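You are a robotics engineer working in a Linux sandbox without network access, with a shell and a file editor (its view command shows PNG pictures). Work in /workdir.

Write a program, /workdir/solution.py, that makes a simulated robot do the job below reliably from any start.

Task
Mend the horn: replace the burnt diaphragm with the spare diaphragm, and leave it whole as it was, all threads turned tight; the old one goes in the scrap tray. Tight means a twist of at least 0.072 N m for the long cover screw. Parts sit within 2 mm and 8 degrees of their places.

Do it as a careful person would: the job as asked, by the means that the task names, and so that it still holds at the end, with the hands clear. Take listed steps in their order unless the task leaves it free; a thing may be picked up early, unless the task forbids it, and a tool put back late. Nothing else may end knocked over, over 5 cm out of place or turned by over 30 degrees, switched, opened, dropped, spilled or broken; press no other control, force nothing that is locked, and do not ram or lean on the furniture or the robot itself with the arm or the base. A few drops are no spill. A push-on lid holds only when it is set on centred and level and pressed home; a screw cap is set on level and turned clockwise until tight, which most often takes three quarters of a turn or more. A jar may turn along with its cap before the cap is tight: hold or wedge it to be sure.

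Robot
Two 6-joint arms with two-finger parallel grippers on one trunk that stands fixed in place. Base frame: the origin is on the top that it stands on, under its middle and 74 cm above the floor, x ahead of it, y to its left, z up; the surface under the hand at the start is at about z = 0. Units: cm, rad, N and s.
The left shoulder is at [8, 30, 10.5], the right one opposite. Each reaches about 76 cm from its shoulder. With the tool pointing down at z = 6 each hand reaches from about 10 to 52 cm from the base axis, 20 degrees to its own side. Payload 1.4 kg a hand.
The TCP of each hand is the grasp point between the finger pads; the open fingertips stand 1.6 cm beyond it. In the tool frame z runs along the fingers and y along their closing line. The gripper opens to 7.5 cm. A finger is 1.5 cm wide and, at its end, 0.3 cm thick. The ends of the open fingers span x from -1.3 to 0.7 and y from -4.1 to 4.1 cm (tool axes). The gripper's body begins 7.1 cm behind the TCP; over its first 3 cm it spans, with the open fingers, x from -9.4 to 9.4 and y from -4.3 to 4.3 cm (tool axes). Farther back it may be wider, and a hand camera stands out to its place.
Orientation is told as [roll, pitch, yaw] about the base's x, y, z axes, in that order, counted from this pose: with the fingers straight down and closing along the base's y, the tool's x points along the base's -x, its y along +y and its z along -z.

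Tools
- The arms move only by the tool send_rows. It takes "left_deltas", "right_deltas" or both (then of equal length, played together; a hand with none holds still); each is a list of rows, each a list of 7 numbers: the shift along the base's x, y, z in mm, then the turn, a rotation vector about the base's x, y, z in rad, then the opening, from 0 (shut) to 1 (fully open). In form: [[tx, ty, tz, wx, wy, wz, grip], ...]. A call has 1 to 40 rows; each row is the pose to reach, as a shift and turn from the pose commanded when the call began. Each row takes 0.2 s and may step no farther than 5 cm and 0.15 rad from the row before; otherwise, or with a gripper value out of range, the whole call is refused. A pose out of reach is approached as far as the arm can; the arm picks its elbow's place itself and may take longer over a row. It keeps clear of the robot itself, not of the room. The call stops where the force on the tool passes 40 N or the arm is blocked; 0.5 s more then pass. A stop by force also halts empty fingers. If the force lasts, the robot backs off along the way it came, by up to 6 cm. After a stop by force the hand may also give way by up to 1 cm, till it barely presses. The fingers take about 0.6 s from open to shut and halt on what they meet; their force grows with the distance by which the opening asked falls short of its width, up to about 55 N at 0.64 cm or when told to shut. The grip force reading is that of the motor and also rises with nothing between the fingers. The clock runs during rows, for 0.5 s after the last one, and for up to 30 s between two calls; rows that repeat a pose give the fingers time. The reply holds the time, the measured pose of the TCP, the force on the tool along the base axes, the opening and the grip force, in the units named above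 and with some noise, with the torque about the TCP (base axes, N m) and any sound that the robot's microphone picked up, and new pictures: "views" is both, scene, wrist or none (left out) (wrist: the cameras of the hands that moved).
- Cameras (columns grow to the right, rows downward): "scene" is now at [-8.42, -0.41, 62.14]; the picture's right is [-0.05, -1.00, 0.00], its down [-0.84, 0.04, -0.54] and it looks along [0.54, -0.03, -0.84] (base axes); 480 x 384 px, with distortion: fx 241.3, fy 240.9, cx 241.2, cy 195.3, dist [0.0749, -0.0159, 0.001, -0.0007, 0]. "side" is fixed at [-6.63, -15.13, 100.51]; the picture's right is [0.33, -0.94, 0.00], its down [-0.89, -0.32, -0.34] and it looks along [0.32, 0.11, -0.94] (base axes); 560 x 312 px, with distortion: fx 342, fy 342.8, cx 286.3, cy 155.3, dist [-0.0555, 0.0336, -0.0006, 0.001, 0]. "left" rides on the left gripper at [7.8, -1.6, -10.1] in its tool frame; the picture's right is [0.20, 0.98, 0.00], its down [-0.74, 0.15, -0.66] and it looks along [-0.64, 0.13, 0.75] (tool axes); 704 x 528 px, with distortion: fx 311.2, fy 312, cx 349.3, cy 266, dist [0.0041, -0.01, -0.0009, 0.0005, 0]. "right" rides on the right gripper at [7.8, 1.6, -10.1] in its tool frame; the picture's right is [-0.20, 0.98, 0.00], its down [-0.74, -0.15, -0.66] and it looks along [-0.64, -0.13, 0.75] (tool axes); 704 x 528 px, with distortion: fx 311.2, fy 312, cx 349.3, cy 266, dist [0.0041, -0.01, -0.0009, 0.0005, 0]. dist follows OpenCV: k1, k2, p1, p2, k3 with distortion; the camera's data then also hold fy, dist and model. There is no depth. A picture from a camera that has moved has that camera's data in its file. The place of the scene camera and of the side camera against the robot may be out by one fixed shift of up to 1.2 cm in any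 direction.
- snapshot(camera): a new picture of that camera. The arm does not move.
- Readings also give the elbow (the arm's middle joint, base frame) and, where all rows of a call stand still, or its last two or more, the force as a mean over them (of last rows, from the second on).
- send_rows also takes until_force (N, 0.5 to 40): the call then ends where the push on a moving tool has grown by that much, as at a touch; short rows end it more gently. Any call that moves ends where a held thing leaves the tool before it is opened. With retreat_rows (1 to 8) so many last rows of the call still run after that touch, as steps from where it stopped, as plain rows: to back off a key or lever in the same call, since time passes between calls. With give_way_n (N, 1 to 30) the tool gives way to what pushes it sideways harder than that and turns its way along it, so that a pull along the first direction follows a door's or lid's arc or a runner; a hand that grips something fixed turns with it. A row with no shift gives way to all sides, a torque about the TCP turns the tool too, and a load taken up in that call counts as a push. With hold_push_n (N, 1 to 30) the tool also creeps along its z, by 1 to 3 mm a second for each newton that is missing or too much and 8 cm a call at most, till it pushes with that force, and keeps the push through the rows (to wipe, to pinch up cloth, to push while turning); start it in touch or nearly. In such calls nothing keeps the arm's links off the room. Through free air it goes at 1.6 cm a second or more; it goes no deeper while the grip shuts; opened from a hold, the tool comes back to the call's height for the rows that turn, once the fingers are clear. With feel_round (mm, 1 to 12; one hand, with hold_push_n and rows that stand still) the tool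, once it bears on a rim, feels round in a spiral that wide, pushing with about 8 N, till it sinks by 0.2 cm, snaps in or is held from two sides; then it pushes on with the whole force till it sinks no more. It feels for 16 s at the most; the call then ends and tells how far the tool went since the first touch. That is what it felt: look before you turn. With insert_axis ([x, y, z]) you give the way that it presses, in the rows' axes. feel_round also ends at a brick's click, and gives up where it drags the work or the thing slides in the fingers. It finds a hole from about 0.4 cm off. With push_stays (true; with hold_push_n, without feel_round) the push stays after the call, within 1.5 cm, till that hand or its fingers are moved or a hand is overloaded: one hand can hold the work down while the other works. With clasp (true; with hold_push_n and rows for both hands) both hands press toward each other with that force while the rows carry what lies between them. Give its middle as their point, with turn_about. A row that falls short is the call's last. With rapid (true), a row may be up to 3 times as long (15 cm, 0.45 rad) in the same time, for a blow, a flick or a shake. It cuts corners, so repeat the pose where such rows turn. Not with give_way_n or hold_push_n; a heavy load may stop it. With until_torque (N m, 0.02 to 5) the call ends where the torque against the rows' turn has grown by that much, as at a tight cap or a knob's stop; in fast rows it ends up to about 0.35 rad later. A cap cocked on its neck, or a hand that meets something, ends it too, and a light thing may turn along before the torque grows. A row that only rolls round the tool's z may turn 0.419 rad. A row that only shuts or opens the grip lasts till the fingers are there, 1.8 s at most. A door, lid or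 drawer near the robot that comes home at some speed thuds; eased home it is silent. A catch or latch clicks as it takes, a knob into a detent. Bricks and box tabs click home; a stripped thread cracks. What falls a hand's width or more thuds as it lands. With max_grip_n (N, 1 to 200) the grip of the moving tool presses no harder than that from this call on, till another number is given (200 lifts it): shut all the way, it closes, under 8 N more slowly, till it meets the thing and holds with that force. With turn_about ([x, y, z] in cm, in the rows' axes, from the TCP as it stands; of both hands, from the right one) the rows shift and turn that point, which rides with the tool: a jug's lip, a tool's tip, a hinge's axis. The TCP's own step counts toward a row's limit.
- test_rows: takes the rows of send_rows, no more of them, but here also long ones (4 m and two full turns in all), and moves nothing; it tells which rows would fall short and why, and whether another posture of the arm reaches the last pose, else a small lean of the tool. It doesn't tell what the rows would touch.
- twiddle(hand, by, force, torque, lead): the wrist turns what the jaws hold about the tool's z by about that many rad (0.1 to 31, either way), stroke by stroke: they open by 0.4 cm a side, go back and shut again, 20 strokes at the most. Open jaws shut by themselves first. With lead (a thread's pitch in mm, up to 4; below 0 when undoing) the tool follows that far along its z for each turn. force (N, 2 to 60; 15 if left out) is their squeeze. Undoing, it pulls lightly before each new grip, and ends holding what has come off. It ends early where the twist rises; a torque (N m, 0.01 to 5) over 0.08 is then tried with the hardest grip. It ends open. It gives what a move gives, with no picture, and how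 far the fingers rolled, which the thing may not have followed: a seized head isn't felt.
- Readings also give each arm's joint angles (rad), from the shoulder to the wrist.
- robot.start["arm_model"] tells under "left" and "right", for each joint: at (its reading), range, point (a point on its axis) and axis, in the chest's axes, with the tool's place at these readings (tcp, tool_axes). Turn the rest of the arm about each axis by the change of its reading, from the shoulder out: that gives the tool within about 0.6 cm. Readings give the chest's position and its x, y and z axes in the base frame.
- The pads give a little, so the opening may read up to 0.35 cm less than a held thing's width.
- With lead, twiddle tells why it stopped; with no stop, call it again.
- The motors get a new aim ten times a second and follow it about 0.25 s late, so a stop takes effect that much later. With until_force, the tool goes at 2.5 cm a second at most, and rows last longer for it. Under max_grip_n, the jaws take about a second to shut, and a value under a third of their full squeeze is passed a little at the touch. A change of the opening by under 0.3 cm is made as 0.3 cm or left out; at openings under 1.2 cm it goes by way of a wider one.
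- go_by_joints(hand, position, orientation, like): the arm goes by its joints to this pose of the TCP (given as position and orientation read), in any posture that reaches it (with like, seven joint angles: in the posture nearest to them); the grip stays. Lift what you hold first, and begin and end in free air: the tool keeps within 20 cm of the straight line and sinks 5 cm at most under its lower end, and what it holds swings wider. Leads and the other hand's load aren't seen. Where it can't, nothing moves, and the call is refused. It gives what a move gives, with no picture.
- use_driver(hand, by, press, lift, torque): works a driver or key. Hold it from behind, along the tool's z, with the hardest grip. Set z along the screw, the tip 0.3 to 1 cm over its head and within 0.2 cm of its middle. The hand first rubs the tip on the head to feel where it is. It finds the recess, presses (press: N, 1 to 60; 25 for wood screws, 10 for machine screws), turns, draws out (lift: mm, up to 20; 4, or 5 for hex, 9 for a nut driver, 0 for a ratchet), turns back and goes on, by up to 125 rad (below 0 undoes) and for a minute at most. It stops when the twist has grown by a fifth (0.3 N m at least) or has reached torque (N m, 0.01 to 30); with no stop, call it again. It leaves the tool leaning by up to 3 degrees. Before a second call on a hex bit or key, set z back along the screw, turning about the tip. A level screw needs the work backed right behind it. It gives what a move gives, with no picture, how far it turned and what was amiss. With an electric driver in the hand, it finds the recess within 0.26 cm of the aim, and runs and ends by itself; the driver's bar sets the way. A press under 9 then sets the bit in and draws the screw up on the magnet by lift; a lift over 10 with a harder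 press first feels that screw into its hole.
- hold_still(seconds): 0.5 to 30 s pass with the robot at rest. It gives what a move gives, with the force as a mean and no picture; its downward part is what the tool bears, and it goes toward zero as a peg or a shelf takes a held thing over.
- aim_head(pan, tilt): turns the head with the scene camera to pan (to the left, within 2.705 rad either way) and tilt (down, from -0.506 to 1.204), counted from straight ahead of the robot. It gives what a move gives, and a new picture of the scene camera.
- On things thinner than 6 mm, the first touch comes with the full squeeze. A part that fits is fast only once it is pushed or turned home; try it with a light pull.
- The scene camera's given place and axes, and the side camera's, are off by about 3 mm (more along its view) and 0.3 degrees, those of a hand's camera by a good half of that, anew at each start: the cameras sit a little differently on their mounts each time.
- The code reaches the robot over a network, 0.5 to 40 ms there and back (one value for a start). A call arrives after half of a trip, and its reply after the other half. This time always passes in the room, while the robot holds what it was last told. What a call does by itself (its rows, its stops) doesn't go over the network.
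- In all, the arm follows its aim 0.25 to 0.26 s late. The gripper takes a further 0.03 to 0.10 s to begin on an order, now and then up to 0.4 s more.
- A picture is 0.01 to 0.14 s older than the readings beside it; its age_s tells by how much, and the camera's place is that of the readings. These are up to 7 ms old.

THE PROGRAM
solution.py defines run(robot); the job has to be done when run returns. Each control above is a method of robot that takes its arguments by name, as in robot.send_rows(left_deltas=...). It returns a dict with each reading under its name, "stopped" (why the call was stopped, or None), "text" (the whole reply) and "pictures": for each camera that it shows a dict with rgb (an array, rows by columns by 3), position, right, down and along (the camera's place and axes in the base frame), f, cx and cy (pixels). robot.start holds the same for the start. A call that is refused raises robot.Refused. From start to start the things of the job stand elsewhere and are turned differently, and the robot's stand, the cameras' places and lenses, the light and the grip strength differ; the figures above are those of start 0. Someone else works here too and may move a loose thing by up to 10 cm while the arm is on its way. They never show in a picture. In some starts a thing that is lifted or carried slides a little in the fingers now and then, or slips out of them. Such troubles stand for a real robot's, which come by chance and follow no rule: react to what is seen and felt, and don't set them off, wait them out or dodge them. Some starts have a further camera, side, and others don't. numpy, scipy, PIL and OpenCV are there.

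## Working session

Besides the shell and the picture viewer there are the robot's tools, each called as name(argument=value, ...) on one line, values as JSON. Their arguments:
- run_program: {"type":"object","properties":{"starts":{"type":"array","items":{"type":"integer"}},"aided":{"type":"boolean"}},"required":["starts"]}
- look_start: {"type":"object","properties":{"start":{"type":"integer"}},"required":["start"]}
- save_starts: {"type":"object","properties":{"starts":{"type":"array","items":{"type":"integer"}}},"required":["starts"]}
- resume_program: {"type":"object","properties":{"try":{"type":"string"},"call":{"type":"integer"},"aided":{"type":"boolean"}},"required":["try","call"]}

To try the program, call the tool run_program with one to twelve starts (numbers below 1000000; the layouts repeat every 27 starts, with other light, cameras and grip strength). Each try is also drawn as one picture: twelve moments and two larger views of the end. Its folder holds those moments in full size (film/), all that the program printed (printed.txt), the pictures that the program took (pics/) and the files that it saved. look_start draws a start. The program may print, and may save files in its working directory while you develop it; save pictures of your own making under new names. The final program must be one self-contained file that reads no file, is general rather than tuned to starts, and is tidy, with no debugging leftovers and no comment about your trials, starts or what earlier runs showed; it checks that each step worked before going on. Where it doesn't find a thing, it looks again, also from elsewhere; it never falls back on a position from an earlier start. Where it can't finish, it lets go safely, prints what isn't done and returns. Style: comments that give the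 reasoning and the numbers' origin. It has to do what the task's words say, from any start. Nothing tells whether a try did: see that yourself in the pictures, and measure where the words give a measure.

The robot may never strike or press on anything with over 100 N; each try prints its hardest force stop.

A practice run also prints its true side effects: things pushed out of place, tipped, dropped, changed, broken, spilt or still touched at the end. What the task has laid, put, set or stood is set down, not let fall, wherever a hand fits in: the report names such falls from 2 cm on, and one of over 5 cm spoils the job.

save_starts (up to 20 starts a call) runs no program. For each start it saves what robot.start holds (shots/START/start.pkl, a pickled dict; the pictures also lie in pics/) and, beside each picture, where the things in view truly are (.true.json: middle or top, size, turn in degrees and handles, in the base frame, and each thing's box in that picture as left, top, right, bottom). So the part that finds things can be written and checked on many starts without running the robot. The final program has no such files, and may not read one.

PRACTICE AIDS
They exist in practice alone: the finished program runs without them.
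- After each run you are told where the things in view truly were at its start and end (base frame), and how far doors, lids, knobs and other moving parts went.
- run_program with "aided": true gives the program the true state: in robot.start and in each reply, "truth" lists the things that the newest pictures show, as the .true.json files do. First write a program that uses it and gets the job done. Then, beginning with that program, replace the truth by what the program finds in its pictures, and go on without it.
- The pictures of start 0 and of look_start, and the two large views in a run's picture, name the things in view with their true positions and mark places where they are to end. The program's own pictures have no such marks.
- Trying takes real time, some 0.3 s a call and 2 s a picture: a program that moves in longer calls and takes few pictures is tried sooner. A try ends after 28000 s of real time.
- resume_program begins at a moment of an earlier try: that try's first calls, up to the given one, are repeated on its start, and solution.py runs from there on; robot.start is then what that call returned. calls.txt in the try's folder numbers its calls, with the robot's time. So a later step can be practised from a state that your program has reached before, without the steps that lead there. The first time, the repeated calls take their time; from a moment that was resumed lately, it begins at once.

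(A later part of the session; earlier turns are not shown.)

```bash
cd /workdir; cat dev/lib.py; cat dev/exj.py; cat dev/steps.py; cat solution.py; cat dev/build.py
```

```text
import sys,glob,pickle,time,os,json
sys.path.insert(0,'/workdir/dev')
for _f in sorted(glob.glob('/workdir/src/[a-h]_*.py')): exec(compile(open(_f).read(),_f,'exec'))
np.set_printoptions(suppress=True,precision=2,linewidth=190)
def draw(v,Fs,sc=2,pad=25,flip=True):
    im=cv2.resize(np.clip(v.rgb[:,:,::-1]*np.where(v.hidden,.7,1.25)[...,None],0,255).astype(np.uint8),None,fx=sc,fy=sc,interpolation=cv2.INTER_CUBIC)
    al=[]
    for F in (Fs if isinstance(Fs,list) else [Fs]):
        if not hasattr(F,'points'): continue
        uv=v.pixel(apply(F.pose,F.points)); al.append(uv)
        for p,g in zip(uv,F.good): cv2.circle(im,tuple(np.round(((p+.5)*sc-.5)*16).astype(int)),14,(0,255,0) if g else (0,0,255),-1,cv2.LINE_AA,4)
    if al:
        uv=np.vstack(al); lo=np.maximum((uv.min(0)-pad)*sc,0).astype(int); hi=((uv.max(0)+pad)*sc).astype(int)
        if (hi>lo+4).all() and lo[0]<im.shape[1] and lo[1]<im.shape[0]: im=im[lo[1]:hi[1],lo[0]:hi[0]]
    return np.ascontiguousarray(im[::-1,::-1] if flip else im)
def sheet(ims,path,cols=4,size=480,labels=None):
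    rows=(len(ims)+cols-1)//cols; M=np.zeros((rows*size,cols*size,3),np.uint8)
    for k,i in enumerate(ims):
        s=size/max(i.shape[:2]); i=cv2.resize(i,None,fx=s,fy=s,interpolation=cv2.INTER_AREA if s<1 else cv2.INTER_CUBIC)[:size,:size].copy()
        if labels: cv2.putText(i,str(labels[k]),(3,14),0,.5,(0,255,255),1)
        M[k//cols*size:k//cols*size+i.shape[0],k%cols*size:k%cols*size+i.shape[1]]=i
    cv2.imwrite(path,M)
def cov(t,r): return np.diag(np.r_[[t]*3,[r]*3]**2)
def calib(V,Ts,fn,p0,sig,rounds=5,others=None,doubts=None):
    """bundle adjust model parameters; Ts = first guesses of the model in each camera"""
    from scipy.spatial import cKDTree
    names=list(p0); p=dict(p0); G=list(Ts); others=others or [()]*len(V); doubts=doubts or [cov(.5,.05)]*len(V)
    for it in range(rounds):
        F=[Fit(v,fn(p),g,d,o,start=None if it==0 else T) for v,T,g,o,d in zip(V,Ts,G,others,doubts)]; Ts=[f.pose for f in F]
        s=np.array([sig.get(n,sig['*']) for n in names]); H=np.diag(1/s**2); b=np.array([p0[n]-p[n] for n in names])/s**2
        for v,T,g,o,d in zip(V,Ts,G,others,doubts):
            E=Edges(v,fn(p),T,o)
            if len(E.points)<12: continue
            reach=[7,5,4,3,2.5,2.5,2.5,2.5][min(it,7)]
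            aims,tr=match(v,E.pixels,E.normals,E.weights,reach); px,J=pixel_slopes(v,T,E.points,E.normals); r=((aims-px)*E.normals).sum(1)
            w=tr/(1+(3*r/reach)**2)**2/.5**2; A=[]
            base=np.vstack([x.outline(inv(T)[:3,3]) for x in fn(p)])
            for n in names:
                q=dict(p); q[n]+=.01; rows=np.vstack([x.outline(inv(T)[:3,3]) for x in fn(q)])
                if len(rows)!=len(base): q[n]-=.02; rows=np.vstack([x.outline(inv(T)[:3,3]) for x in fn(q)])
                i=cKDTree(base[:,:3]).query(E.points)[1] if len(rows)==len(base) else cKDTree(rows[:,:3]).query(E.points)[1]
                dd=rows[i,:3]-E.points; dd-=rows[i,3:]*(dd*rows[i,3:]).sum(1)[:,None]
                A.append((J[:,:3]*dd).sum(1)/(q[n]-p[n]))
            A=np.array(A).T; K=np.linalg.inv(d); Hp=np.linalg.inv(J.T*w@J+K); B=A.T*w@J
            H+=A.T*w@A-B@Hp@B.T; b+=A.T@(w*r)-B@Hp@(J.T@(w*r)+K@gap(T,g))
        for n,x in zip(names,np.linalg.solve(H,b)): p[n]+=x
        print(it,{n:round(float(p[n]),2) for n in names},[round(float(f.share),2) for f in F])
    print('sd',dict(zip(names,np.sqrt(np.diag(np.linalg.inv(H))).round(3).tolist())))
    return p,[Fit(v,fn(p),g,d,o,start=T) for v,T,g,o,d in zip(V,Ts,G,others,doubts)]
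class Fake:
    def __init__(s,start): s.start=start
def truth(L,name): return [t for t in L.get('truth',[]) if t['name'].startswith(name)]
def show_truth(L,*names):
    for t in L.get('truth',[]):
        if any(n in t['name'] for n in names): print('   T',{k:v for k,v in t.items() if k not in('box','moves','shut_open','size')})
def brief(o,side='right'): print('REPLY',' | '.join(l for l in o['text'].split('\n') if not l.startswith(('left_' if side=='right' else 'right_','chest','head',side+'_elbow',side+' joints'))))
from lib import *
class Rec:
    """robot proxy that logs replies with pictures"""
    def __init__(s,r): s.r=r; s.start=r.start; s.Refused=r.Refused; s.log=[]; s.last=r.start; s.n=0
    def __getattr__(s,k):
        if k.startswith('__') or k=='r': raise AttributeError(k)
        f=getattr(s.r,k)
        def g(**kw):
            o=f(**kw); s.last={**s.last,**o}; s.n+=1
            if o.get('stopped'): print('STOPPED',k,o['stopped'])
            return o
        return g
def finger_hulls(w):
    out=[]
    for s in (1,-1):
        out.append(np.array([[.7,s*w/2,2],[.7,s*(w/2+.3),2],[-.8,s*w/2,1.8],[-.8,s*(w/2+.3),1.8],[.7,s*w/2,-7],[.7,s*(w/2+2.5),-7],[.7,s*(w/2+2.5),-5],[-8.5,s*w/2,-6],[-8.5,s*(w/2+2.5),-7]]))
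    out.append(np.array(list(itertools.product((-9.4,1),(-4.4,4.4),(-7,-12)))))
    return out
_send=Arm.send
def _logged(self,aims,free=True,**o):
    q0,a0=self.q.copy(),self.aim.copy(); r=_send(self,aims,free,**o)
    with open('sends.jsonl','a') as f: f.write(json.dumps(dict(side=self.side,free=free,q0=q0.tolist(),a0=a0.tolist(),aims=np.array(aims).tolist(),q=self.q.tolist(),strain=self.strain(self.q).tolist(),trim=self.trim.tolist(),t=self.reply['t'],F=self.reply[self.side+'_ft_force'],w=self.width))+'\n')
    return r
Arm.send=_logged
class J:
    def __init__(s,robot,state=None):
        s.robot=Rec(robot); s.pics=[]; s.k=0
        if state:
            s.__dict__.update(pickle.load(open(state,'rb')))
            for a in s.arms.values(): a.robot=s.robot
            return
        s.B=Belief(); s.arms={h:Arm(s.robot,s.B,h) for h in ('left','right')}; s.things={}
    def thing(s,name,solids,pose,spread,holder=None):
        t=s.things[name]=Thing(s.B,name,solids); t.put(pose,spread,holder); return t
    def save(s,name):
        for a in s.arms.values(): a.robot=None
        pickle.dump(dict(B=s.B,arms=s.arms,things=s.things),open(name,'wb')); print('saved',name,'t',s.robot.last['t'],'calls',s.robot.n)
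        for a in s.arms.values(): a.robot=s.robot
    def see(s,a,*names,need=.5):
        v=a.view(); Fs=[]; o=[b for b in s.arms.values() if b is not a][0]
        m=np.zeros(v.hidden.shape,np.uint8)
        for P in finger_hulls(o.width):
            C=apply(inv(v.pose)@o.pose,P)
            if C[:,2].min()>3: cv2.fillConvexPoly(m,cv2.convexHull(v.pixel(C).round().astype(np.int32)),1)
        v.hidden|=cv2.dilate(m,np.ones((9,9)))>0
        for n in names:
            t=s.things[n]; cam=inv(a.pose@a.mount); G=t.slopes()-carried(a.pose,t.pose)@a.slopes(); D=G@s.B.cov@G.T+cov(.02,.002)
            guess=cam@t.pose; F=Fit(v,t.solids,guess,D,[(x.solids,cam@x.pose) for x in s.things.values() if x is not t and x.local is not None])
            print(' see',s.k,a.side,n,'share %.2f n %d'%(F.share,F.count),'step',gap(guess,F.pose)*[10,10,10,57,57,57],'sd',np.sqrt(np.diag(D))*[10,10,10,57,57,57])
            if F.share>need: s.B.update(G,D,gap(guess,F.pose),F.doubt)
            Fs.append(F)
        cv2.imwrite('fit%02d.png'%s.k,draw(v,Fs,sc=1.5,pad=60))
        cam=inv(a.pose@a.mount)
        pickle.dump(dict(rgb=v.rgb.astype(np.uint8),pic={k:x for k,x in s.robot.last['pictures'][a.side].items() if k!='rgb'},hidden=v.hidden,cam=inv(cam),poses={n:cam@t.pose for n,t in s.things.items() if t.local is not None},truth=s.robot.last.get('truth'),side=a.side,width=a.width,mount=a.mount),open('view%02d.pkl'%s.k,'wb'))
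        s.k+=1; return Fs
    def where(s,a,tag='',goal=None):
        L=s.robot.last; e='' if goal is None else 'miss %s'%(np.r_[10*(a.pose[:3,3]-goal[:3,3]),57*rotvec(a.pose[:3,:3]@goal[:3,:3].T)])
        print(tag,a.side,'t',L['t'],'n',s.robot.n,a.pose[:3,3],e,'lead',(a.lead()*1e3).round(),'trim',(a.trim*1e3).round(),'F',L[a.side+'_ft_force'],'w',a.width)
def load_view(f):
    d=pickle.load(open(f,'rb')); v=View({**d['pic'],'rgb':d['rgb']}); v.hidden=d['hidden']; v.d=d; return v
from exj import *
t45=np.radians(45)
def sounds(o): return [l for l in o['text'].split('\n') if not l.startswith(('left','right','chest','head','t:'))]
class S(J):
    def setup(j):
        j.R,j.L=j.arms['right'],j.arms['left']
        for k,t in j.things.items(): setattr(j,k,t); t.solids=globals().get(k.upper(),t.solids)
    def tip(j,tag='',k=None,snap=True):
        R,drv=j.R,j.driver; o=R.reply
        if snap: j.robot.snapshot(camera='left')
        S=j.robot.last; t=truth(S,'electric cross screwdriver shaft'); s=truth(S,'long cover')
        if k is not None: s=[x for x in s if np.linalg.norm(x['centre'][:2]-apply(j.horn.pose,[*BOLTS[k],0])[:2])<2]
        print(tag,'t',o['t'],'TIP',drv.pose[:3,3],drv.pose[:2,2]*57,'true',t and (t[0]['pivot'],t[0]['now']),'screw',[(x['centre'],x['yaw']) for x in s],'F',o['right_ft_force'],o['right_ft_torque'],sounds(o))
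    def above(j,k,z):
        p=apply(j.horn.pose,[*BOLTS[k],z]); d=p[:2]-j.R.points[0,:2]
        return upright(p,np.arctan2(d[1],d[0]))@inv(j.driver.local)
    def watch(j,k,az):
        p=apply(j.horn.pose,[*BOLTS[k]/2,0]); j.L.go(hand_pose(p+[-16*np.cos(az),-16*np.sin(az),17],az,t45)); j.see(j.L,'horn','cover','driver')
    def press(j,F,rows=3,q=None):
        R=j.R; R.forces['press']=(j.driver.local[:3,3],-UP*F); q=R.q if q is None else q
        R.send([q+R.trim+R.strain(q)]*rows,free=False)
    def off(j,k): return (j.driver.pose[:3,3]-apply(j.horn.pose,[*BOLTS[k],0]))
    def screw(j,k,azs,top=10.7,secs=5,bias=(0,0),F1=14):
        R,drv=j.R,j.driver; tip=drv.local[:3,3]
        R.go(shift(z=13.2-drv.pose[2,3])@R.pose,j.above(k,13.2),j.above(k,top+.7),pace=1)
        for az in azs: j.watch(k,az)
        print(R.settle(shift(*bias)@j.above(k,top+.6),drv.local[:3,3],within=(.05,.05,.3),turn=.025)); j.tip('over',k)
        R.dip(top-.35-drv.pose[2,3],tip); j.tip('dip',k); print('off',j.off(k))
        q=R.q.copy(); p0=drv.pose[:3,3]
        for F in (3,6,8,10,12)+(F1,)*secs:
            j.press(F,2,q); j.tip(F,k); d=drv.pose[:3,3]-p0
            if np.linalg.norm(d[:2])>.55 or d[2]<-.8: print('SLIP'); break
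        aims=[]
        for F in (8,4,0): R.forces['press']=(tip,-UP*F); aims.append(q+R.trim+R.strain(q))
        R.send(aims,free=False); j.tip('eased',k)
        R.dip(11.8-drv.pose[2,3],tip); j.tip('up',k)
        out=np.r_[BOLTS[k]/4.1,0]; R.go(shift(*out)@R.pose,pace=.4); j.tip('aside',k)
    def pinch(j,p,heading,tilt): return hand_pose(p,heading,tilt)@shift(z=-1.2)
    def tr(j,*names):
        for t in j.robot.last.get('truth',[]):
            if any(n in t['name'] for n in names): print('   T',t['name'],t.get('centre'),t.get('yaw'),t.get('tilt'),t.get('foot_top_z'),t.get('size'))
import sys; sys.path.insert(0,'/workdir/dev')
from steps import *
def run(robot):
    j=S(robot,'/workdir/runs/017_start0/s7.pkl'); j.setup(); R,L=j.R,j.L; horn,cover=j.horn,j.cover
    H=horn.pose[:3,3]; print(L.points,L.axes,L.limits); L.trim*=0; P=(0,0,1.2)
    burnt=j.thing('burnt',DIAPHRAGM,horn.pose@shift(z=7.8),[.1,.1,.01,.002,.002,.03],horn)
    ring=j.thing('ring',RING,horn.pose@shift(z=9.),[.1,.1,.01,.002,.002,.001],horn)
    G=j.pinch(H+[0,.1,10.15],-1.1,.6)
    L.go(shift(z=1.5)@G); j.see(L,'horn'); print(L.settle(shift(z=1.5)@G,P)); L.dip(-1.5,P); j.where(L,'at',G); j.see(L,'horn')
    L.grip(0,max_grip_n=15); j.where(L,'gripped'); ring.hand_to(L); ring.loosen([.1,.1,.05,.02,.02,.0]); j.tr('ring','burnt','horn')
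    L.dip(1.5,P); j.where(L,'up'); j.see(L,'horn','ring',need=2); j.tr('ring','burnt','horn')
    L.go(shift(z=2.5)@L.pose); j.see(L,'horn','ring',need=2); j.tr('ring','burnt','horn')
    D=upright(H+[-2,14.5,0],.5)@inv(ring.local)
    L.go(shift(z=13)@D,shift(z=1.2)@D); j.see(L,'ring',need=2); j.tr('ring')
    L.dip(-ring.pose[2,3]-.3,P); j.where(L,'down',D); j.see(L,'ring',need=2); j.tr('ring')
    L.grip(7.5); ring.hand_to(None); L.dip(2,P); j.see(L,'ring',need=2); j.tr('ring')
    L.go(shift(z=11)@L.pose)
    for az,r,z,t in ((-1.5,3,12.5,.6),(-1.,0,13,.45),(-.15,2,13,.6)):
        L.go(hand_pose(H+[-r*np.cos(az),-r*np.sin(az),z],az,t)); j.see(L,'horn')
    G=j.pinch(H+[0,.1,9.25],-1.2,.6)
    L.go(shift(z=2)@G); j.see(L,'horn'); print(L.settle(shift(z=2)@G,P)); L.dip(-2,P); j.where(L,'at',G); j.see(L,'horn')
    L.grip(0,max_grip_n=15); j.where(L,'gripped'); burnt.hand_to(L); burnt.loosen([.1,.1,.05,.02,.02,.03]); j.tr('ring','burnt','horn')
    L.dip(1.5,P); j.where(L,'up'); j.see(L,'horn','burnt',need=2); j.tr('ring','burnt','horn')
    L.go(shift(z=2.5)@L.pose); j.see(L,'horn','burnt',need=2); j.tr('ring','burnt','horn')
    D=upright(H+[1,28,.4],.8)@inv(burnt.local)
    L.go(shift(z=13)@D,shift(z=1.2)@D); j.see(L,'burnt',need=2); j.tr('burnt')
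    L.dip(-burnt.pose[2,3]+.1,P); j.where(L,'down',D); j.see(L,'burnt',need=2); j.tr('burnt')
    L.grip(7); burnt.hand_to(None); L.go(shift(z=5)@L.pose); j.see(L,'burnt',need=2); j.tr('burnt'); L.grip(7.5)
    L.go(shift(z=7)@L.pose)
    for az,r,z,t in ((-1.5,3,11.5,.6),(-1.,0,12,.45),(-.6,0,10.5,.5),(-.15,2,12,.6)):
        L.go(hand_pose(H+[-r*np.cos(az),-r*np.sin(az),z],az,t)); j.see(L,'horn')
    j.save('s8.pkl')
    s=np.array([18.2,-11.6,0]); spare=j.thing('spare',DIAPHRAGM,upright(s,np.radians(173+90)),[.3,.3,.01,.002,.002,.03])
    L.go(hand_pose(s+[0,0,13],-1.2,.3))
    for az,r,z,t in ((-2.2,1,5,.3),(-1.7,1,4,.6),(-1.2,0,4,.1),(-1.,0,3,.6),(-.5,1,5,.3)):
        L.go(hand_pose(s+[-r*np.cos(az),-r*np.sin(az),z],az,t)); j.see(L,'spare',need=2)
    j.save('s9.pkl')
import glob,sys
def text(parts='abcdefgh'):
    return ''.join(open(f).read() for f in sorted(glob.glob('/workdir/src/[%s]_*.py'%parts)))
if __name__=='__main__':
    open('/workdir/solution.py','w').write(text())
```

View /workdir/start0/pics/000_scene.png

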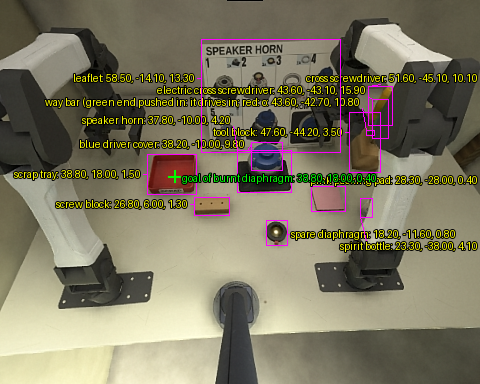

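```bash
cd /workdir; cat runs/018_start0/printed.txt | cut -c1-220; ls runs/018_start0 runs/017_start0; python3 dev/t14.py | cut -c1-250
```

```text
[[ 6.   30.01  6.41]
 [ 8.   29.99 10.5 ]
 [19.26 29.88 34.38]
 [44.47 29.64 35.24]
 [48.3  29.6  27.77]
 [44.29 29.61 24.31]] [[ 0.    0.   -1.  ]
 [ 0.01  1.    0.  ]
 [ 0.01  1.    0.  ]
 [ 0.01  1.    0.  ]
 [ 1.   -0.01 -0.02]
 [ 0.02  0.01  1.  ]] [[-2.58  3.02]
 [-1.54  2.06]
 [ 0.03  3.05]
 [-1.54  1.54]
 [ 0.03  3.11]
 [-2.06  2.06]]
 see 0 left horn share 0.98 n 116 step [ 1.97 -0.32 -0.12 -0.16 -0.03  0.23] sd [1.27 1.12 1.02 0.23 0.26 0.3 ]
True
at left t 191.9 n 5 [37.32 -9.26 11.1 ] miss [-0.76  0.13 -0.38  2.12  1.61 -0.17] lead [-1. 10.  1. -7. -0.  0.] trim [ 0.  3. -4.  3. -2.  0.] F [-2.5, 2.6, -1.2] w 7.51
 see 1 left horn share 0.99 n 141 step [-0.12 -0.11 -0.5   0.01  0.09  0.02] sd [0.39 0.44 0.62 0.17 0.16 0.19]
gripped left t 194.6 n 7 [37.37 -9.33 11.06]  lead [-0.  7.  1. -4.  2.  0.] trim [ 0.  3. -4.  3. -2.  0.] F [0.9, -1.9, 0.2] w 5.4
   T clamping ring [37.8, -10.0, 9.5] -90.0 0 [9.0, 9.9] [5.4, 5.4, 0.9]
   T burnt diaphragm [37.8, -10.0, 8.6] -90.0 0 [7.8, 9.4] [7.0, 5.4, 1.6]
   T speaker horn [37.8, -10.0, 4.2] -90.0 0 [0.0, 8.3] [16.0, 12.0, 8.3]
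up left t 196.6 n 8 [37.25 -9.22 12.13]  lead [ -1. -18.  -2.  -4.   0.   1.] trim [ 0.  3. -4.  3. -2.  0.] F [4.3, -4.4, 1.9] w 5.4
 see 2 left horn share 0.99 n 135 step [ 0.26 -0.45  1.14 -0.   -0.08 -0.07] sd [0.3  0.33 0.46 0.15 0.14 0.16]
 see 2 left ring share 0.63 n 26 step [-0.83  1.11 -0.05  0.6   0.31  0.  ] sd [1.44 1.44 0.61 1.16 1.15 0.17]
   T clamping ring [37.7, -9.9, 10.4] -90.0 1 [9.9, 10.9] [5.4, 5.4, 0.9]
   T burnt diaphragm [37.8, -10.0, 8.6] -90.0 0 [7.8, 9.4] [7.0, 5.4, 1.6]
   T speaker horn [37.8, -10.0, 4.2] -90.0 0 [0.0, 8.3] [16.0, 12.0, 8.3]
 see 3 left horn share 0.24 n 20 step [-0.46 -0.25 -0.23  0.07  0.13  0.04] sd [0.54 0.64 0.72 0.17 0.16 0.16]
 see 3 left ring share 0.93 n 14 step [-0.33 -0.9   0.34 -0.44  0.03  0.  ] sd [1.44 1.44 0.61 1.16 1.15 0.17]
   T clamping ring [37.6, -9.8, 13.2] -91.0 1 [12.7, 13.7] [5.4, 5.4, 0.9]
   T burnt diaphragm [37.8, -10.0, 8.6] -90.0 0 [7.8, 9.4] [7.0, 5.4, 1.6]
   T speaker horn [37.8, -10.0, 4.2] -90.0 0 [0.0, 8.3] [16.0, 12.0, 8.3]
 see 4 left ring share 0.00 n 0 step [0. 0. 0. 0. 0. 0.] sd [1.44 1.44 0.61 1.16 1.15 0.17]
   T clamping ring [35.9, 4.5, 1.9] -61.0 0 [1.4, 2.3] [5.4, 5.4, 0.9]
down left t 202.5 n 14 [34.88  5.14  1.69] miss [-2.24  2.47 -3.71  1.58  2.03  0.51] lead [-3.  9. -1.  6. -1. -1.] trim [-2. 14. -2. -7. -2. -3.] F [0.3, -0.1, 3.6] w 5.37
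 see 5 left ring share 0.00 n 0 step [0. 0. 0. 0. 0. 0.] sd [1.44 1.44 0.61 1.16 1.15 0.17]
   T clamping ring [35.8, 4.6, 0.5] -62.0 0 [0.0, 0.9] [5.4, 5.4, 0.9]
 see 6 left ring share 0.00 n 0 step [0. 0. 0. 0. 0. 0.] sd [1.44 1.45 0.68 1.16 1.15 0.17]
   T clamping ring [35.8, 4.6, 0.5] -62.0 0 [0.0, 0.9] [5.4, 5.4, 0.9]
 see 7 left horn share 0.99 n 163 step [-2.41 -2.01  0.25 -0.14  0.06 -0.36] sd [2.09 1.99 2.84 0.39 0.4  0.29]
 see 8 left horn share 0.99 n 85 step [ 1.67  1.32  0.35  0.01 -0.16  0.24] sd [1.07 1.13 1.32 0.25 0.23 0.27]
 see 9 left horn share 0.98 n 154 step [-0.86  0.75  0.73  0.08  0.04 -0.21] sd [1.02 1.05 0.99 0.25 0.22 0.29]
 see 10 left horn share 0.98 n 145 step [ 1.24  0.66 -1.13  0.06  0.16  0.35] sd [1.29 1.11 0.99 0.23 0.26 0.31]
True
at left t 220.9 n 29 [37.41 -9.43  9.72] miss [-0.5  -1.82 -5.17  2.77  1.93 -0.09] lead [-3. -1. -3.  5. -0. -0.] trim [ 0. 17. -5.  2. -5. -2.] F [-1.7, 2.1, 0.5] w 7.48
 see 11 left horn share 0.98 n 162 step [-0.87 -0.87 -0.16  0.11  0.05 -0.1 ] sd [0.33 0.38 0.6  0.17 0.15 0.19]
gripped left t 222.5 n 31 [37.47 -9.35  9.74]  lead [-2. -1. -3.  4.  2. -0.] trim [ 0. 17. -5.  2. -5. -2.] F [-0.6, 0.3, 1.2] w 7.05
   T burnt diaphragm [37.8, -10.0, 8.6] -90.0 0 [7.8, 9.4] [7.0, 5.4, 1.6]
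   T speaker horn [37.8, -10.0, 4.2] -90.0 0 [0.0, 8.3] [16.0, 12.0, 8.3]
up left t 224.4 n 32 [37.44 -9.38  9.87]  lead [ -1. -39.  -0.   0.  -1.  -0.] trim [ 0. 17. -5.  2. -5. -2.] F [2.9, -3.4, -0.6] w 7.05
 see 12 left horn share 0.98 n 163 step [-0.19 -0.66  0.99  0.1   0.02 -0.11] sd [0.28 0.3  0.34 0.15 0.14 0.16]
 see 12 left burnt share 0.25 n 29 step [-1.93  1.02 -0.14 -1.74 -0.35  1.35] sd [1.44 1.44 0.6  1.16 1.15 2.42]
   T burnt diaphragm [37.8, -10.0, 8.6] -90.0 0 [7.8, 9.4] [7.0, 5.4, 1.6]
   T speaker horn [37.8, -10.0, 4.2] -90.0 0 [0.0, 8.3] [16.0, 12.0, 8.3]
 see 13 left horn share 0.98 n 159 step [-0.39 -0.33  0.74  0.01  0.05 -0.12] sd [0.45 0.52 0.68 0.17 0.15 0.16]
 see 13 left burnt share 0.32 n 36 step [-1.04 -0.48 -0.24  1.14  1.01 -1.13] sd [1.44 1.44 0.6  1.16 1.15 2.42]
   T burnt diaphragm [37.8, -9.9, 8.6] -90.0 0 [7.8, 9.4] [7.0, 5.4, 1.6]
   T speaker horn [37.8, -10.0, 4.2] -90.0 0 [0.0, 8.3] [16.0, 12.0, 8.3]
STOPPED send_rows stopped in row 4 (left hand): the held thing left the tool; the commanded pose is now the measured one
 see 14 left burnt share 0.06 n 4 step [ 0.67 -0.47  0.17  0.12  0.29  0.32] sd [1.44 1.44 0.6  1.16 1.15 2.42]
   T burnt diaphragm [37.6, -9.3, 8.6] -88.0 0 [7.8, 9.4] [7.0, 5.4, 1.6]
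down left t 236.1 n 38 [37.23 -3.07  7.92] miss [  -8.87 -213.23   55.77    2.85    7.32  -34.75] lead [ -4. 111.  55. -54.   5.  -1.] trim [  0.  -2. -17.  14.  -5.  -2.] F [-2.4, 4.7, 21.4] w 0.0
 see 15 left burnt share 0.09 n 6 step [-0.16 -0.39  0.07  0.17 -0.05  0.34] sd [1.44 1.44 0.6  1.16 1.15 2.42]
   T burnt diaphragm [37.6, -9.3, 8.6] -88.0 0 [7.8, 9.4] [7.0, 5.4, 1.6]
Traceback (most recent call last):
  File "solution.py", line 28, in run
    L.grip(7); burnt.hand_to(None); L.go(shift(z=5)@L.pose); j.see(L,'burnt',need=2); j.tr('burnt'); L.grip(7.5)
                                    ~~~~^^^^^^^^^^^^^^^^^^^
  File "/workdir/src/c_arm.py", line 238, in go
    return self.send(self.aims_along(route), free)
           ~~~~~~~~~^^^^^^^^^^^^^^^^^^^^^^^^^^^^^^
  File "/workdir/dev/exj.py", line 21, in _logged
    q0,a0=self.q.copy(),self.aim.copy(); r=_send(self,aims,free,**o)
                                           ~~~~~^^^^^^^^^^^^^^^^^^^^
  File "/workdir/src/c_arm.py", line 193, in send
    self.read(self.robot.send_rows(**{self.side + '_deltas': np.array(rows).tolist()}, **options))
              ~~~~~~~~~~~~~~~~~~~~^^^^^^^^^^^^^^^^^^^^^^^^^^^^^^^^^^^^^^^^^^^^^^^^^^^^^^^^^^^^^^^
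  File "/workdir/dev/exj.py", line 9, in g
    o=f(**kw); s.last={**s.last,**o}; s.n+=1
Refused: row 1 steps farther than a row can; nothing moved
runs/017_start0:
calls.txt
film
film.png
fit00.png
fit01.png
fit02.png
fit03.png
fit04.png
fit05.png
fit06.png
fit07.png
fit08.png
fit09.png
fit10.png
fit11.png
fit12.png
fit13.png
fit14.png
fit15.png
pics
printed.txt
s7.pkl
solution.py
view00.pkl
view01.pkl
view02.pkl
view03.pkl
view04.pkl
view05.pkl
view06.pkl
view07.pkl
view08.pkl
view09.pkl
view10.pkl
view11.pkl
view12.pkl
view13.pkl
view14.pkl
view15.pkl

runs/018_start0:
calls.txt
film
film.png
fit00.png
fit01.png
fit02.png
fit03.png
fit04.png
fit05.png
fit06.png
fit07.png
fit08.png
fit09.png
fit10.png
fit11.png
fit12.png
fit13.png
fit14.png
fit15.png
pics
printed.txt
sends.jsonl
solution.py
view00.pkl
view01.pkl
view02.pkl
view03.pkl
view04.pkl
view05.pkl
view06.pkl
view07.pkl
view08.pkl
view09.pkl
view10.pkl
view11.pkl
view12.pkl
view13.pkl
view14.pkl
view15.pkl
0 H [ 37.8 -10. ] spare [ 18.2 -11.6   0.8] 173.0 0 rR 22 rL 43 drv [ 43.6 -43.1] -13.0 leaf [ 58.5 -14.1] -89.0 pad [ -9.5 -18. ]
1 H [32.8 -5. ] spare [18.3 -1.4  0.8] -55.0 0 rR 31 rL 34 drv [ 36.2 -36.3] -37.0 leaf [55.  -6.4] -89.0 pad [ -9.5 -18. ]
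2 H [ 37.8 -10. ] spare [ 28.2 -25.3   1.4] 131.0 14 rR 23 rL 60 drv [ 41.5 -44.6] -13.0 leaf [ 60.9 -10.5] -90.0 pad [ -4.9 -16. ]
3 H [ 32.8 -15. ] spare [ 44.2 -12.4   0.8] 105.0 0 rR 42 rL 57 drv [ 35.5 -44.8] 4.0 leaf [ 61.4 -22.2] -88.0 pad [ -9.5 -18. ]
4 H [ 27.8 -15. ] spare [ 14.6 -21.    0.8] 101.0 0 rR 12 rL 52 drv [ 33.9 -44.6] -4.0 leaf [ 51.2 -16.9] -97.0 pad [ -9.5 -18. ]
5 H [ 37.8 -10. ] spare [ 40.4 -26.7   0.8] 146.0 0 rR 35 rL 66 drv [ 32.9 -41.1] 13.0 leaf [ 63.5 -15.4] -95.0 pad [ -9.5 -18. ]
6 H [ 37.8 -10. ] spare [25.5 -8.3  0.8] 79.0 0 rR 29 rL 43 drv [ 42.8 -36.5] 26.0 leaf [66.8 -1.6] -91.0 pad [ -9.5 -18. ]
7 H [ 37.8 -10. ] spare [ 21.9 -14.8   1.3] -164.0 11 rR 22 rL 48 drv [ 44.3 -40.4] 1.0 leaf [ 62.8 -12.4] -99.0 pad [-18.5 -10.4]
8 H [ 32.8 -10. ] spare [ 13.  -17.1   0.8] 150.0 0 rR 15 rL 48 drv [ 38.1 -38.2] -3.0 leaf [56.2 -8.6] -96.0 pad [ -9.5 -18. ]
9 H [ 27.8 -10. ] spare [ 40.1 -13.5   0.8] -74.0 0 rR 38 rL 55 drv [nan nan] -29.0 leaf [ 57.  -12.4] -87.0 pad [ -9.5 -18. ]
10 H [ 32.8 -15. ] spare [47.8 -8.3  0.8] 86.0 0 rR 47 rL 57 drv [ 37.6 -39.7] 15.0 leaf [ 63.2 -15. ] -90.0 pad [ -9.5 -18. ]
11 H [32.8  5. ] spare [ 20.1 -10.7   1.6] -167.0 0 rR 24 rL 43 drv [ 40.6 -24.3] -12.0 leaf [57.8 13.8] -83.0 pad [-15.3 -17.4]
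12 H [32.8  5. ] spare [15.5  0.4  0.8] 167.0 0 rR 32 rL 31 drv [ 37.8 -27.7] -19.0 leaf [56.9  3.8] -105.0 pad [ -9.5 -18. ]
13 H [32.8  5. ] spare [44.2 11.7  0.8] -68.0 0 rR 57 rL 42 drv [ 37.3 -20.7] -31.0 leaf [60.5  7.9] -91.0 pad [ -9.5 -18. ]
14 H [32.8 -5. ] spare [ 34.8 -19.6   0.8] 153.0 0 rR 31 rL 57 drv [ 38.7 -37.1] -24.0 leaf [58.5 -2.3] -92.0 pad [ -9.5 -18. ]
15 H [32.8 -5. ] spare [ 37.9 -20.8   0.8] -3.0 0 rR 33 rL 60 drv [ 31.9 -34.9] 7.0 leaf [ 58.5 -14.3] -87.0 pad [ -9.5 -18. ]
16 H [ 37.8 -10. ] spare [ 35.8 -28.8   0.8] 104.0 0 rR 30 rL 66 drv [ 36.7 -47. ] 10.0 leaf [65.6 -8.9] -97.0 pad [ -9.5 -18. ]
17 H [ 32.8 -15. ] spare [ 37.7 -33.1   0.8] 106.0 0 rR 32 rL 71 drv [ 34.3 -46.9] 18.0 leaf [ 62.2 -20.2] -89.0 pad [ -9.5 -18. ]
18 H [32.8 -5. ] spare [ 16.3 -18.8   1.6] -102.0 0 rR 15 rL 50 drv [ 39.5 -38. ] -22.0 leaf [57.8  2.1] -82.0 pad [-18.  -10.7]
19 H [ 37.8 -10. ] spare [ 17.8 -15.3   0.8] 49.0 0 rR 19 rL 47 drv [ 39.5 -47.3] 13.0 leaf [60.5 -3.6] -83.0 pad [ -9.5 -18. ]
20 H [ 27.8 -10. ] spare [ 28.4 -26.1   1.6] -121.0 0 rR 23 rL 60 drv [ 32.6 -42. ] -29.0 leaf [52.2 -7.2] -81.0 pad [  1.9 -18.4]
21 H [ 37.8 -10. ] spare [ 19.5 -12.7   0.8] -147.0 0 rR 22 rL 45 drv [ 41.6 -33.4] -20.0 leaf [ 68.2 -10. ] -90.0 pad [ -9.5 -18. ]
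22 H [ 37.8 -10. ] spare [ 41.1 -32.    0.8] 137.0 0 rR 35 rL 71 drv [ 36.8 -43.2] -21.0 leaf [61.5 -4.3] -95.0 pad [ -9.5 -18. ]
23 H [32.8 -5. ] spare [13.4 -6.5  1.4] 23.0 13 rR 25 rL 37 drv [ 33.8 -39.7] -20.0 leaf [58.1  8.6] -91.0 pad [-14.9  -4. ]
24 H [ 32.8 -15. ] spare [ 19.6 -21.6   0.8] -9.0 0 rR 16 rL 53 drv [ 31.9 -47.9] -9.0 leaf [ 55.4 -14.4] -97.0 pad [ -9.5 -18. ]
25 H [ 37.8 -10. ] spare [ 24.2 -13.8   0.8] 41.0 0 rR 24 rL 47 drv [ 37.4 -48.1] 24.0 leaf [ 64.  -19.6] -92.0 pad [ -9.5 -18. ]
26 H [32.8 -5. ] spare [ 19.4 -14.2   0.8] -134.0 0 rR 21 rL 46 drv [ 32.7 -40. ] 2.0 leaf [57.7 -7.3] -74.0 pad [ -9.5 -18. ]
```

```bash
cd /workdir; ls v | head -100; ls runs/00[3-9]*/pics | head -80; cat shots/0/pics/000_scene.true.json | head -c 5000
```

```text
a.png
b.png
g0.png
g11.png
g2.png
g5.png
g6.png
g8.png
runs/003_start0/pics:
000_left.json
000_left.png
000_right.json
000_right.png
000_scene.json
000_scene.png
000_side.json
000_side.png
002_right.json
002_right.png
003_right.json
003_right.png
004_right.json
004_right.png
005_right.json
005_right.png
007_right.json
007_right.png
008_right.json
008_right.png
009_right.json
009_right.png
010_right.json
010_right.png
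010_scene.json
010_scene.png
011_right.json
011_right.png
012_right.json
012_right.png
013_right.json
013_right.png
015_right.json
015_right.png
015_scene.json
015_scene.png
016_left.json
016_left.png
016_scene.json
016_scene.png

runs/004_start0/pics:
000_left.json
000_left.png
000_right.json
000_right.png
000_scene.json
000_scene.png
000_side.json
000_side.png
002_right.json
002_right.png
003_right.json
003_right.png
004_right.json
004_right.png
006_right.json
006_right.png
007_right.json
007_right.png
008_right.json
008_right.png
009_right.json
009_right.png
011_right.json
011_right.png
012_right.json
012_right.png
014_right.json
014_right.png
015_right.json
015_right.png
016_right.json
016_right.png
017_right.json
017_right.png
019_right.json
019_right.png
020_right.json
{"time_s": 0.0, "things": [{"name": "spare diaphragm", "centre": [18.2, -11.6, 0.8], "size": [7.0, 5.4, 1.6], "yaw": 173.0, "tilt": 0, "foot_top_z": [0.0, 1.6], "box": [266, 220, 287, 245]}, {"name": "blue driver cover", "centre": [38.2, -10.0, 9.8], "size": [8.6, 8.7, 4.0], "yaw": -90.0, "tilt": 0, "foot_top_z": [7.8, 11.8], "box": [251, 142, 282, 170]}, {"name": "scrap", "top": [38.8, 18.0, 0.4], "size": [12.4, 12.4], "yaw": -90.0}, {"name": "way bar (green end pushed in: it drives in; red: o", "centre": [43.6, -42.7, 10.8], "moves": "slides", "axis": [-0.23, -0.97, 0.01], "now": -0.5, "shut_open": [-0.5, 0.5], "box": [366, 130, 374, 135]}, {"name": "electric cross screwdriver", "centre": [43.6, -43.1, 15.9], "size": [4.2, 4.2, 13.4], "yaw": -13.0, "tilt": 1, "foot_top_z": [9.2, 22.6], "box": [372, 99, 388, 138]}, {"name": "electric cross screwdriver shaft", "centre": [43.5, -43.2, 5.5], "moves": "turns", "axis": [0.01, 0.01, 1.0], "pivot": [43.4, -43.2, 0.6], "now": 0.1, "shut_open": [0.0, 360.0]},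 {"name": "scrap tray", "centre": [38.8, 18.0, 1.5], "size": [13.0, 13.0, 3.0], "yaw": -90.0, "tilt": 0, "foot_top_z": [0.0, 3.0], "box": [147, 154, 196, 194]}, {"name": "pink packing pad", "centre": [28.3, -28.0, 0.4], "size": [8.0, 8.0, 0.8], "yaw": -90.0, "tilt": 0, "foot_top_z": [0.0, 0.8], "box": [311, 186, 345, 211]}, {"name": "tool block", "centre": [47.6, -44.2, 3.5], "size": [19.0, 7.0, 7.0], "yaw": -13.0, "tilt": 0, "foot_top_z": [0.0, 7.0], "box": [349, 112, 380, 172]}, {"name": "cross screwdriver", "centre": [51.6, -45.1, 10.1], "size": [3.2, 2.8, 19.0], "yaw": -13.0, "tilt": 1, "foot_top_z": [0.6, 19.6], "box": [368, 86, 392, 125]}, {"name": "spirit bottle", "centre": [23.3, -38.0, 4.1], "size": [3.4, 3.4, 8.2], "yaw": -91.0, "tilt": 0, "foot_top_z": [0.0, 8.2], "box": [360, 198, 372, 217]}, {"name": "speaker horn", "centre": [37.8, -10.0, 4.2], "size": [16.0, 12.0, 8.3], "yaw": -90.0, "tilt": 0, "foot_top_z": [0.0, 8.3], "box": [237, 150, 291, 192]}, {"name": "leaflet", "centre": [58.5, -14.1, 13.3], "size": [42.0, 19.3, 26.5], "yaw": -89.0, "tilt": 0, "foot_top_z": [0.0, 26.5], "box": [201, 39, 340, 152]}, {"name": "screw block", "centre": [26.8, 6.0, 1.3], "size": [9.6, 4.0, 2.6], "yaw": -90.0, "tilt": 0, "foot_top_z": [0.0, 2.6], "box": [194, 197, 229, 215]}]}
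```

```bash
cd /workdir; ls runs/017_start0/pics; python3 dev/mont.py v/a.png 3 0.9 1 runs/017_start0/pics/*_left.png 2>&1 | tail -3; cat dev/mont.py
```

```text
210_left.json
210_left.png
214_left.json
214_left.png
217_left.json
217_left.png
219_left.json
219_left.png
221_left.json
221_left.png
223_left.json
223_left.png
226_left.json
226_left.png
228_left.json
228_left.png
230_left.json
230_left.png
232_left.json
232_left.png
234_left.json
234_left.png
237_left.json
237_left.png
240_left.json
240_left.png
245_left.json
245_left.png
247_left.json
247_left.png
249_left.json
249_left.png
251_left.json
251_left.png
import cv2,sys,numpy as np
# usage: mont.py out cols scale rot(0/1) files...   file may be path:x0,y0,x1,y1
out,cols,sc,rot=sys.argv[1],int(sys.argv[2]),float(sys.argv[3]),int(sys.argv[4])
ims=[]
for f in sys.argv[5:]:
    p=f.split(':'); im=cv2.imread(p[0])
    if len(p)>1:
        x0,y0,x1,y1=map(int,p[1].split(',')); im=im[y0:y1,x0:x1]
    if rot: im=im[::-1,::-1]
    im=cv2.resize(im,None,fx=sc,fy=sc,interpolation=cv2.INTER_CUBIC if sc>1 else cv2.INTER_AREA)
    cv2.putText(im,p[0].split('/')[-1][:-4],(4,14),0,.5,(0,255,255),1)
    ims.append(im)
h=max(i.shape[0] for i in ims);w=max(i.shape[1] for i in ims)
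rows=(len(ims)+cols-1)//cols
M=np.zeros((rows*h,cols*w,3),np.uint8)
for k,i in enumerate(ims): M[k//cols*h:k//cols*h+i.shape[0],k%cols*w:k%cols*w+i.shape[1]]=i
cv2.imwrite(out,M)
```

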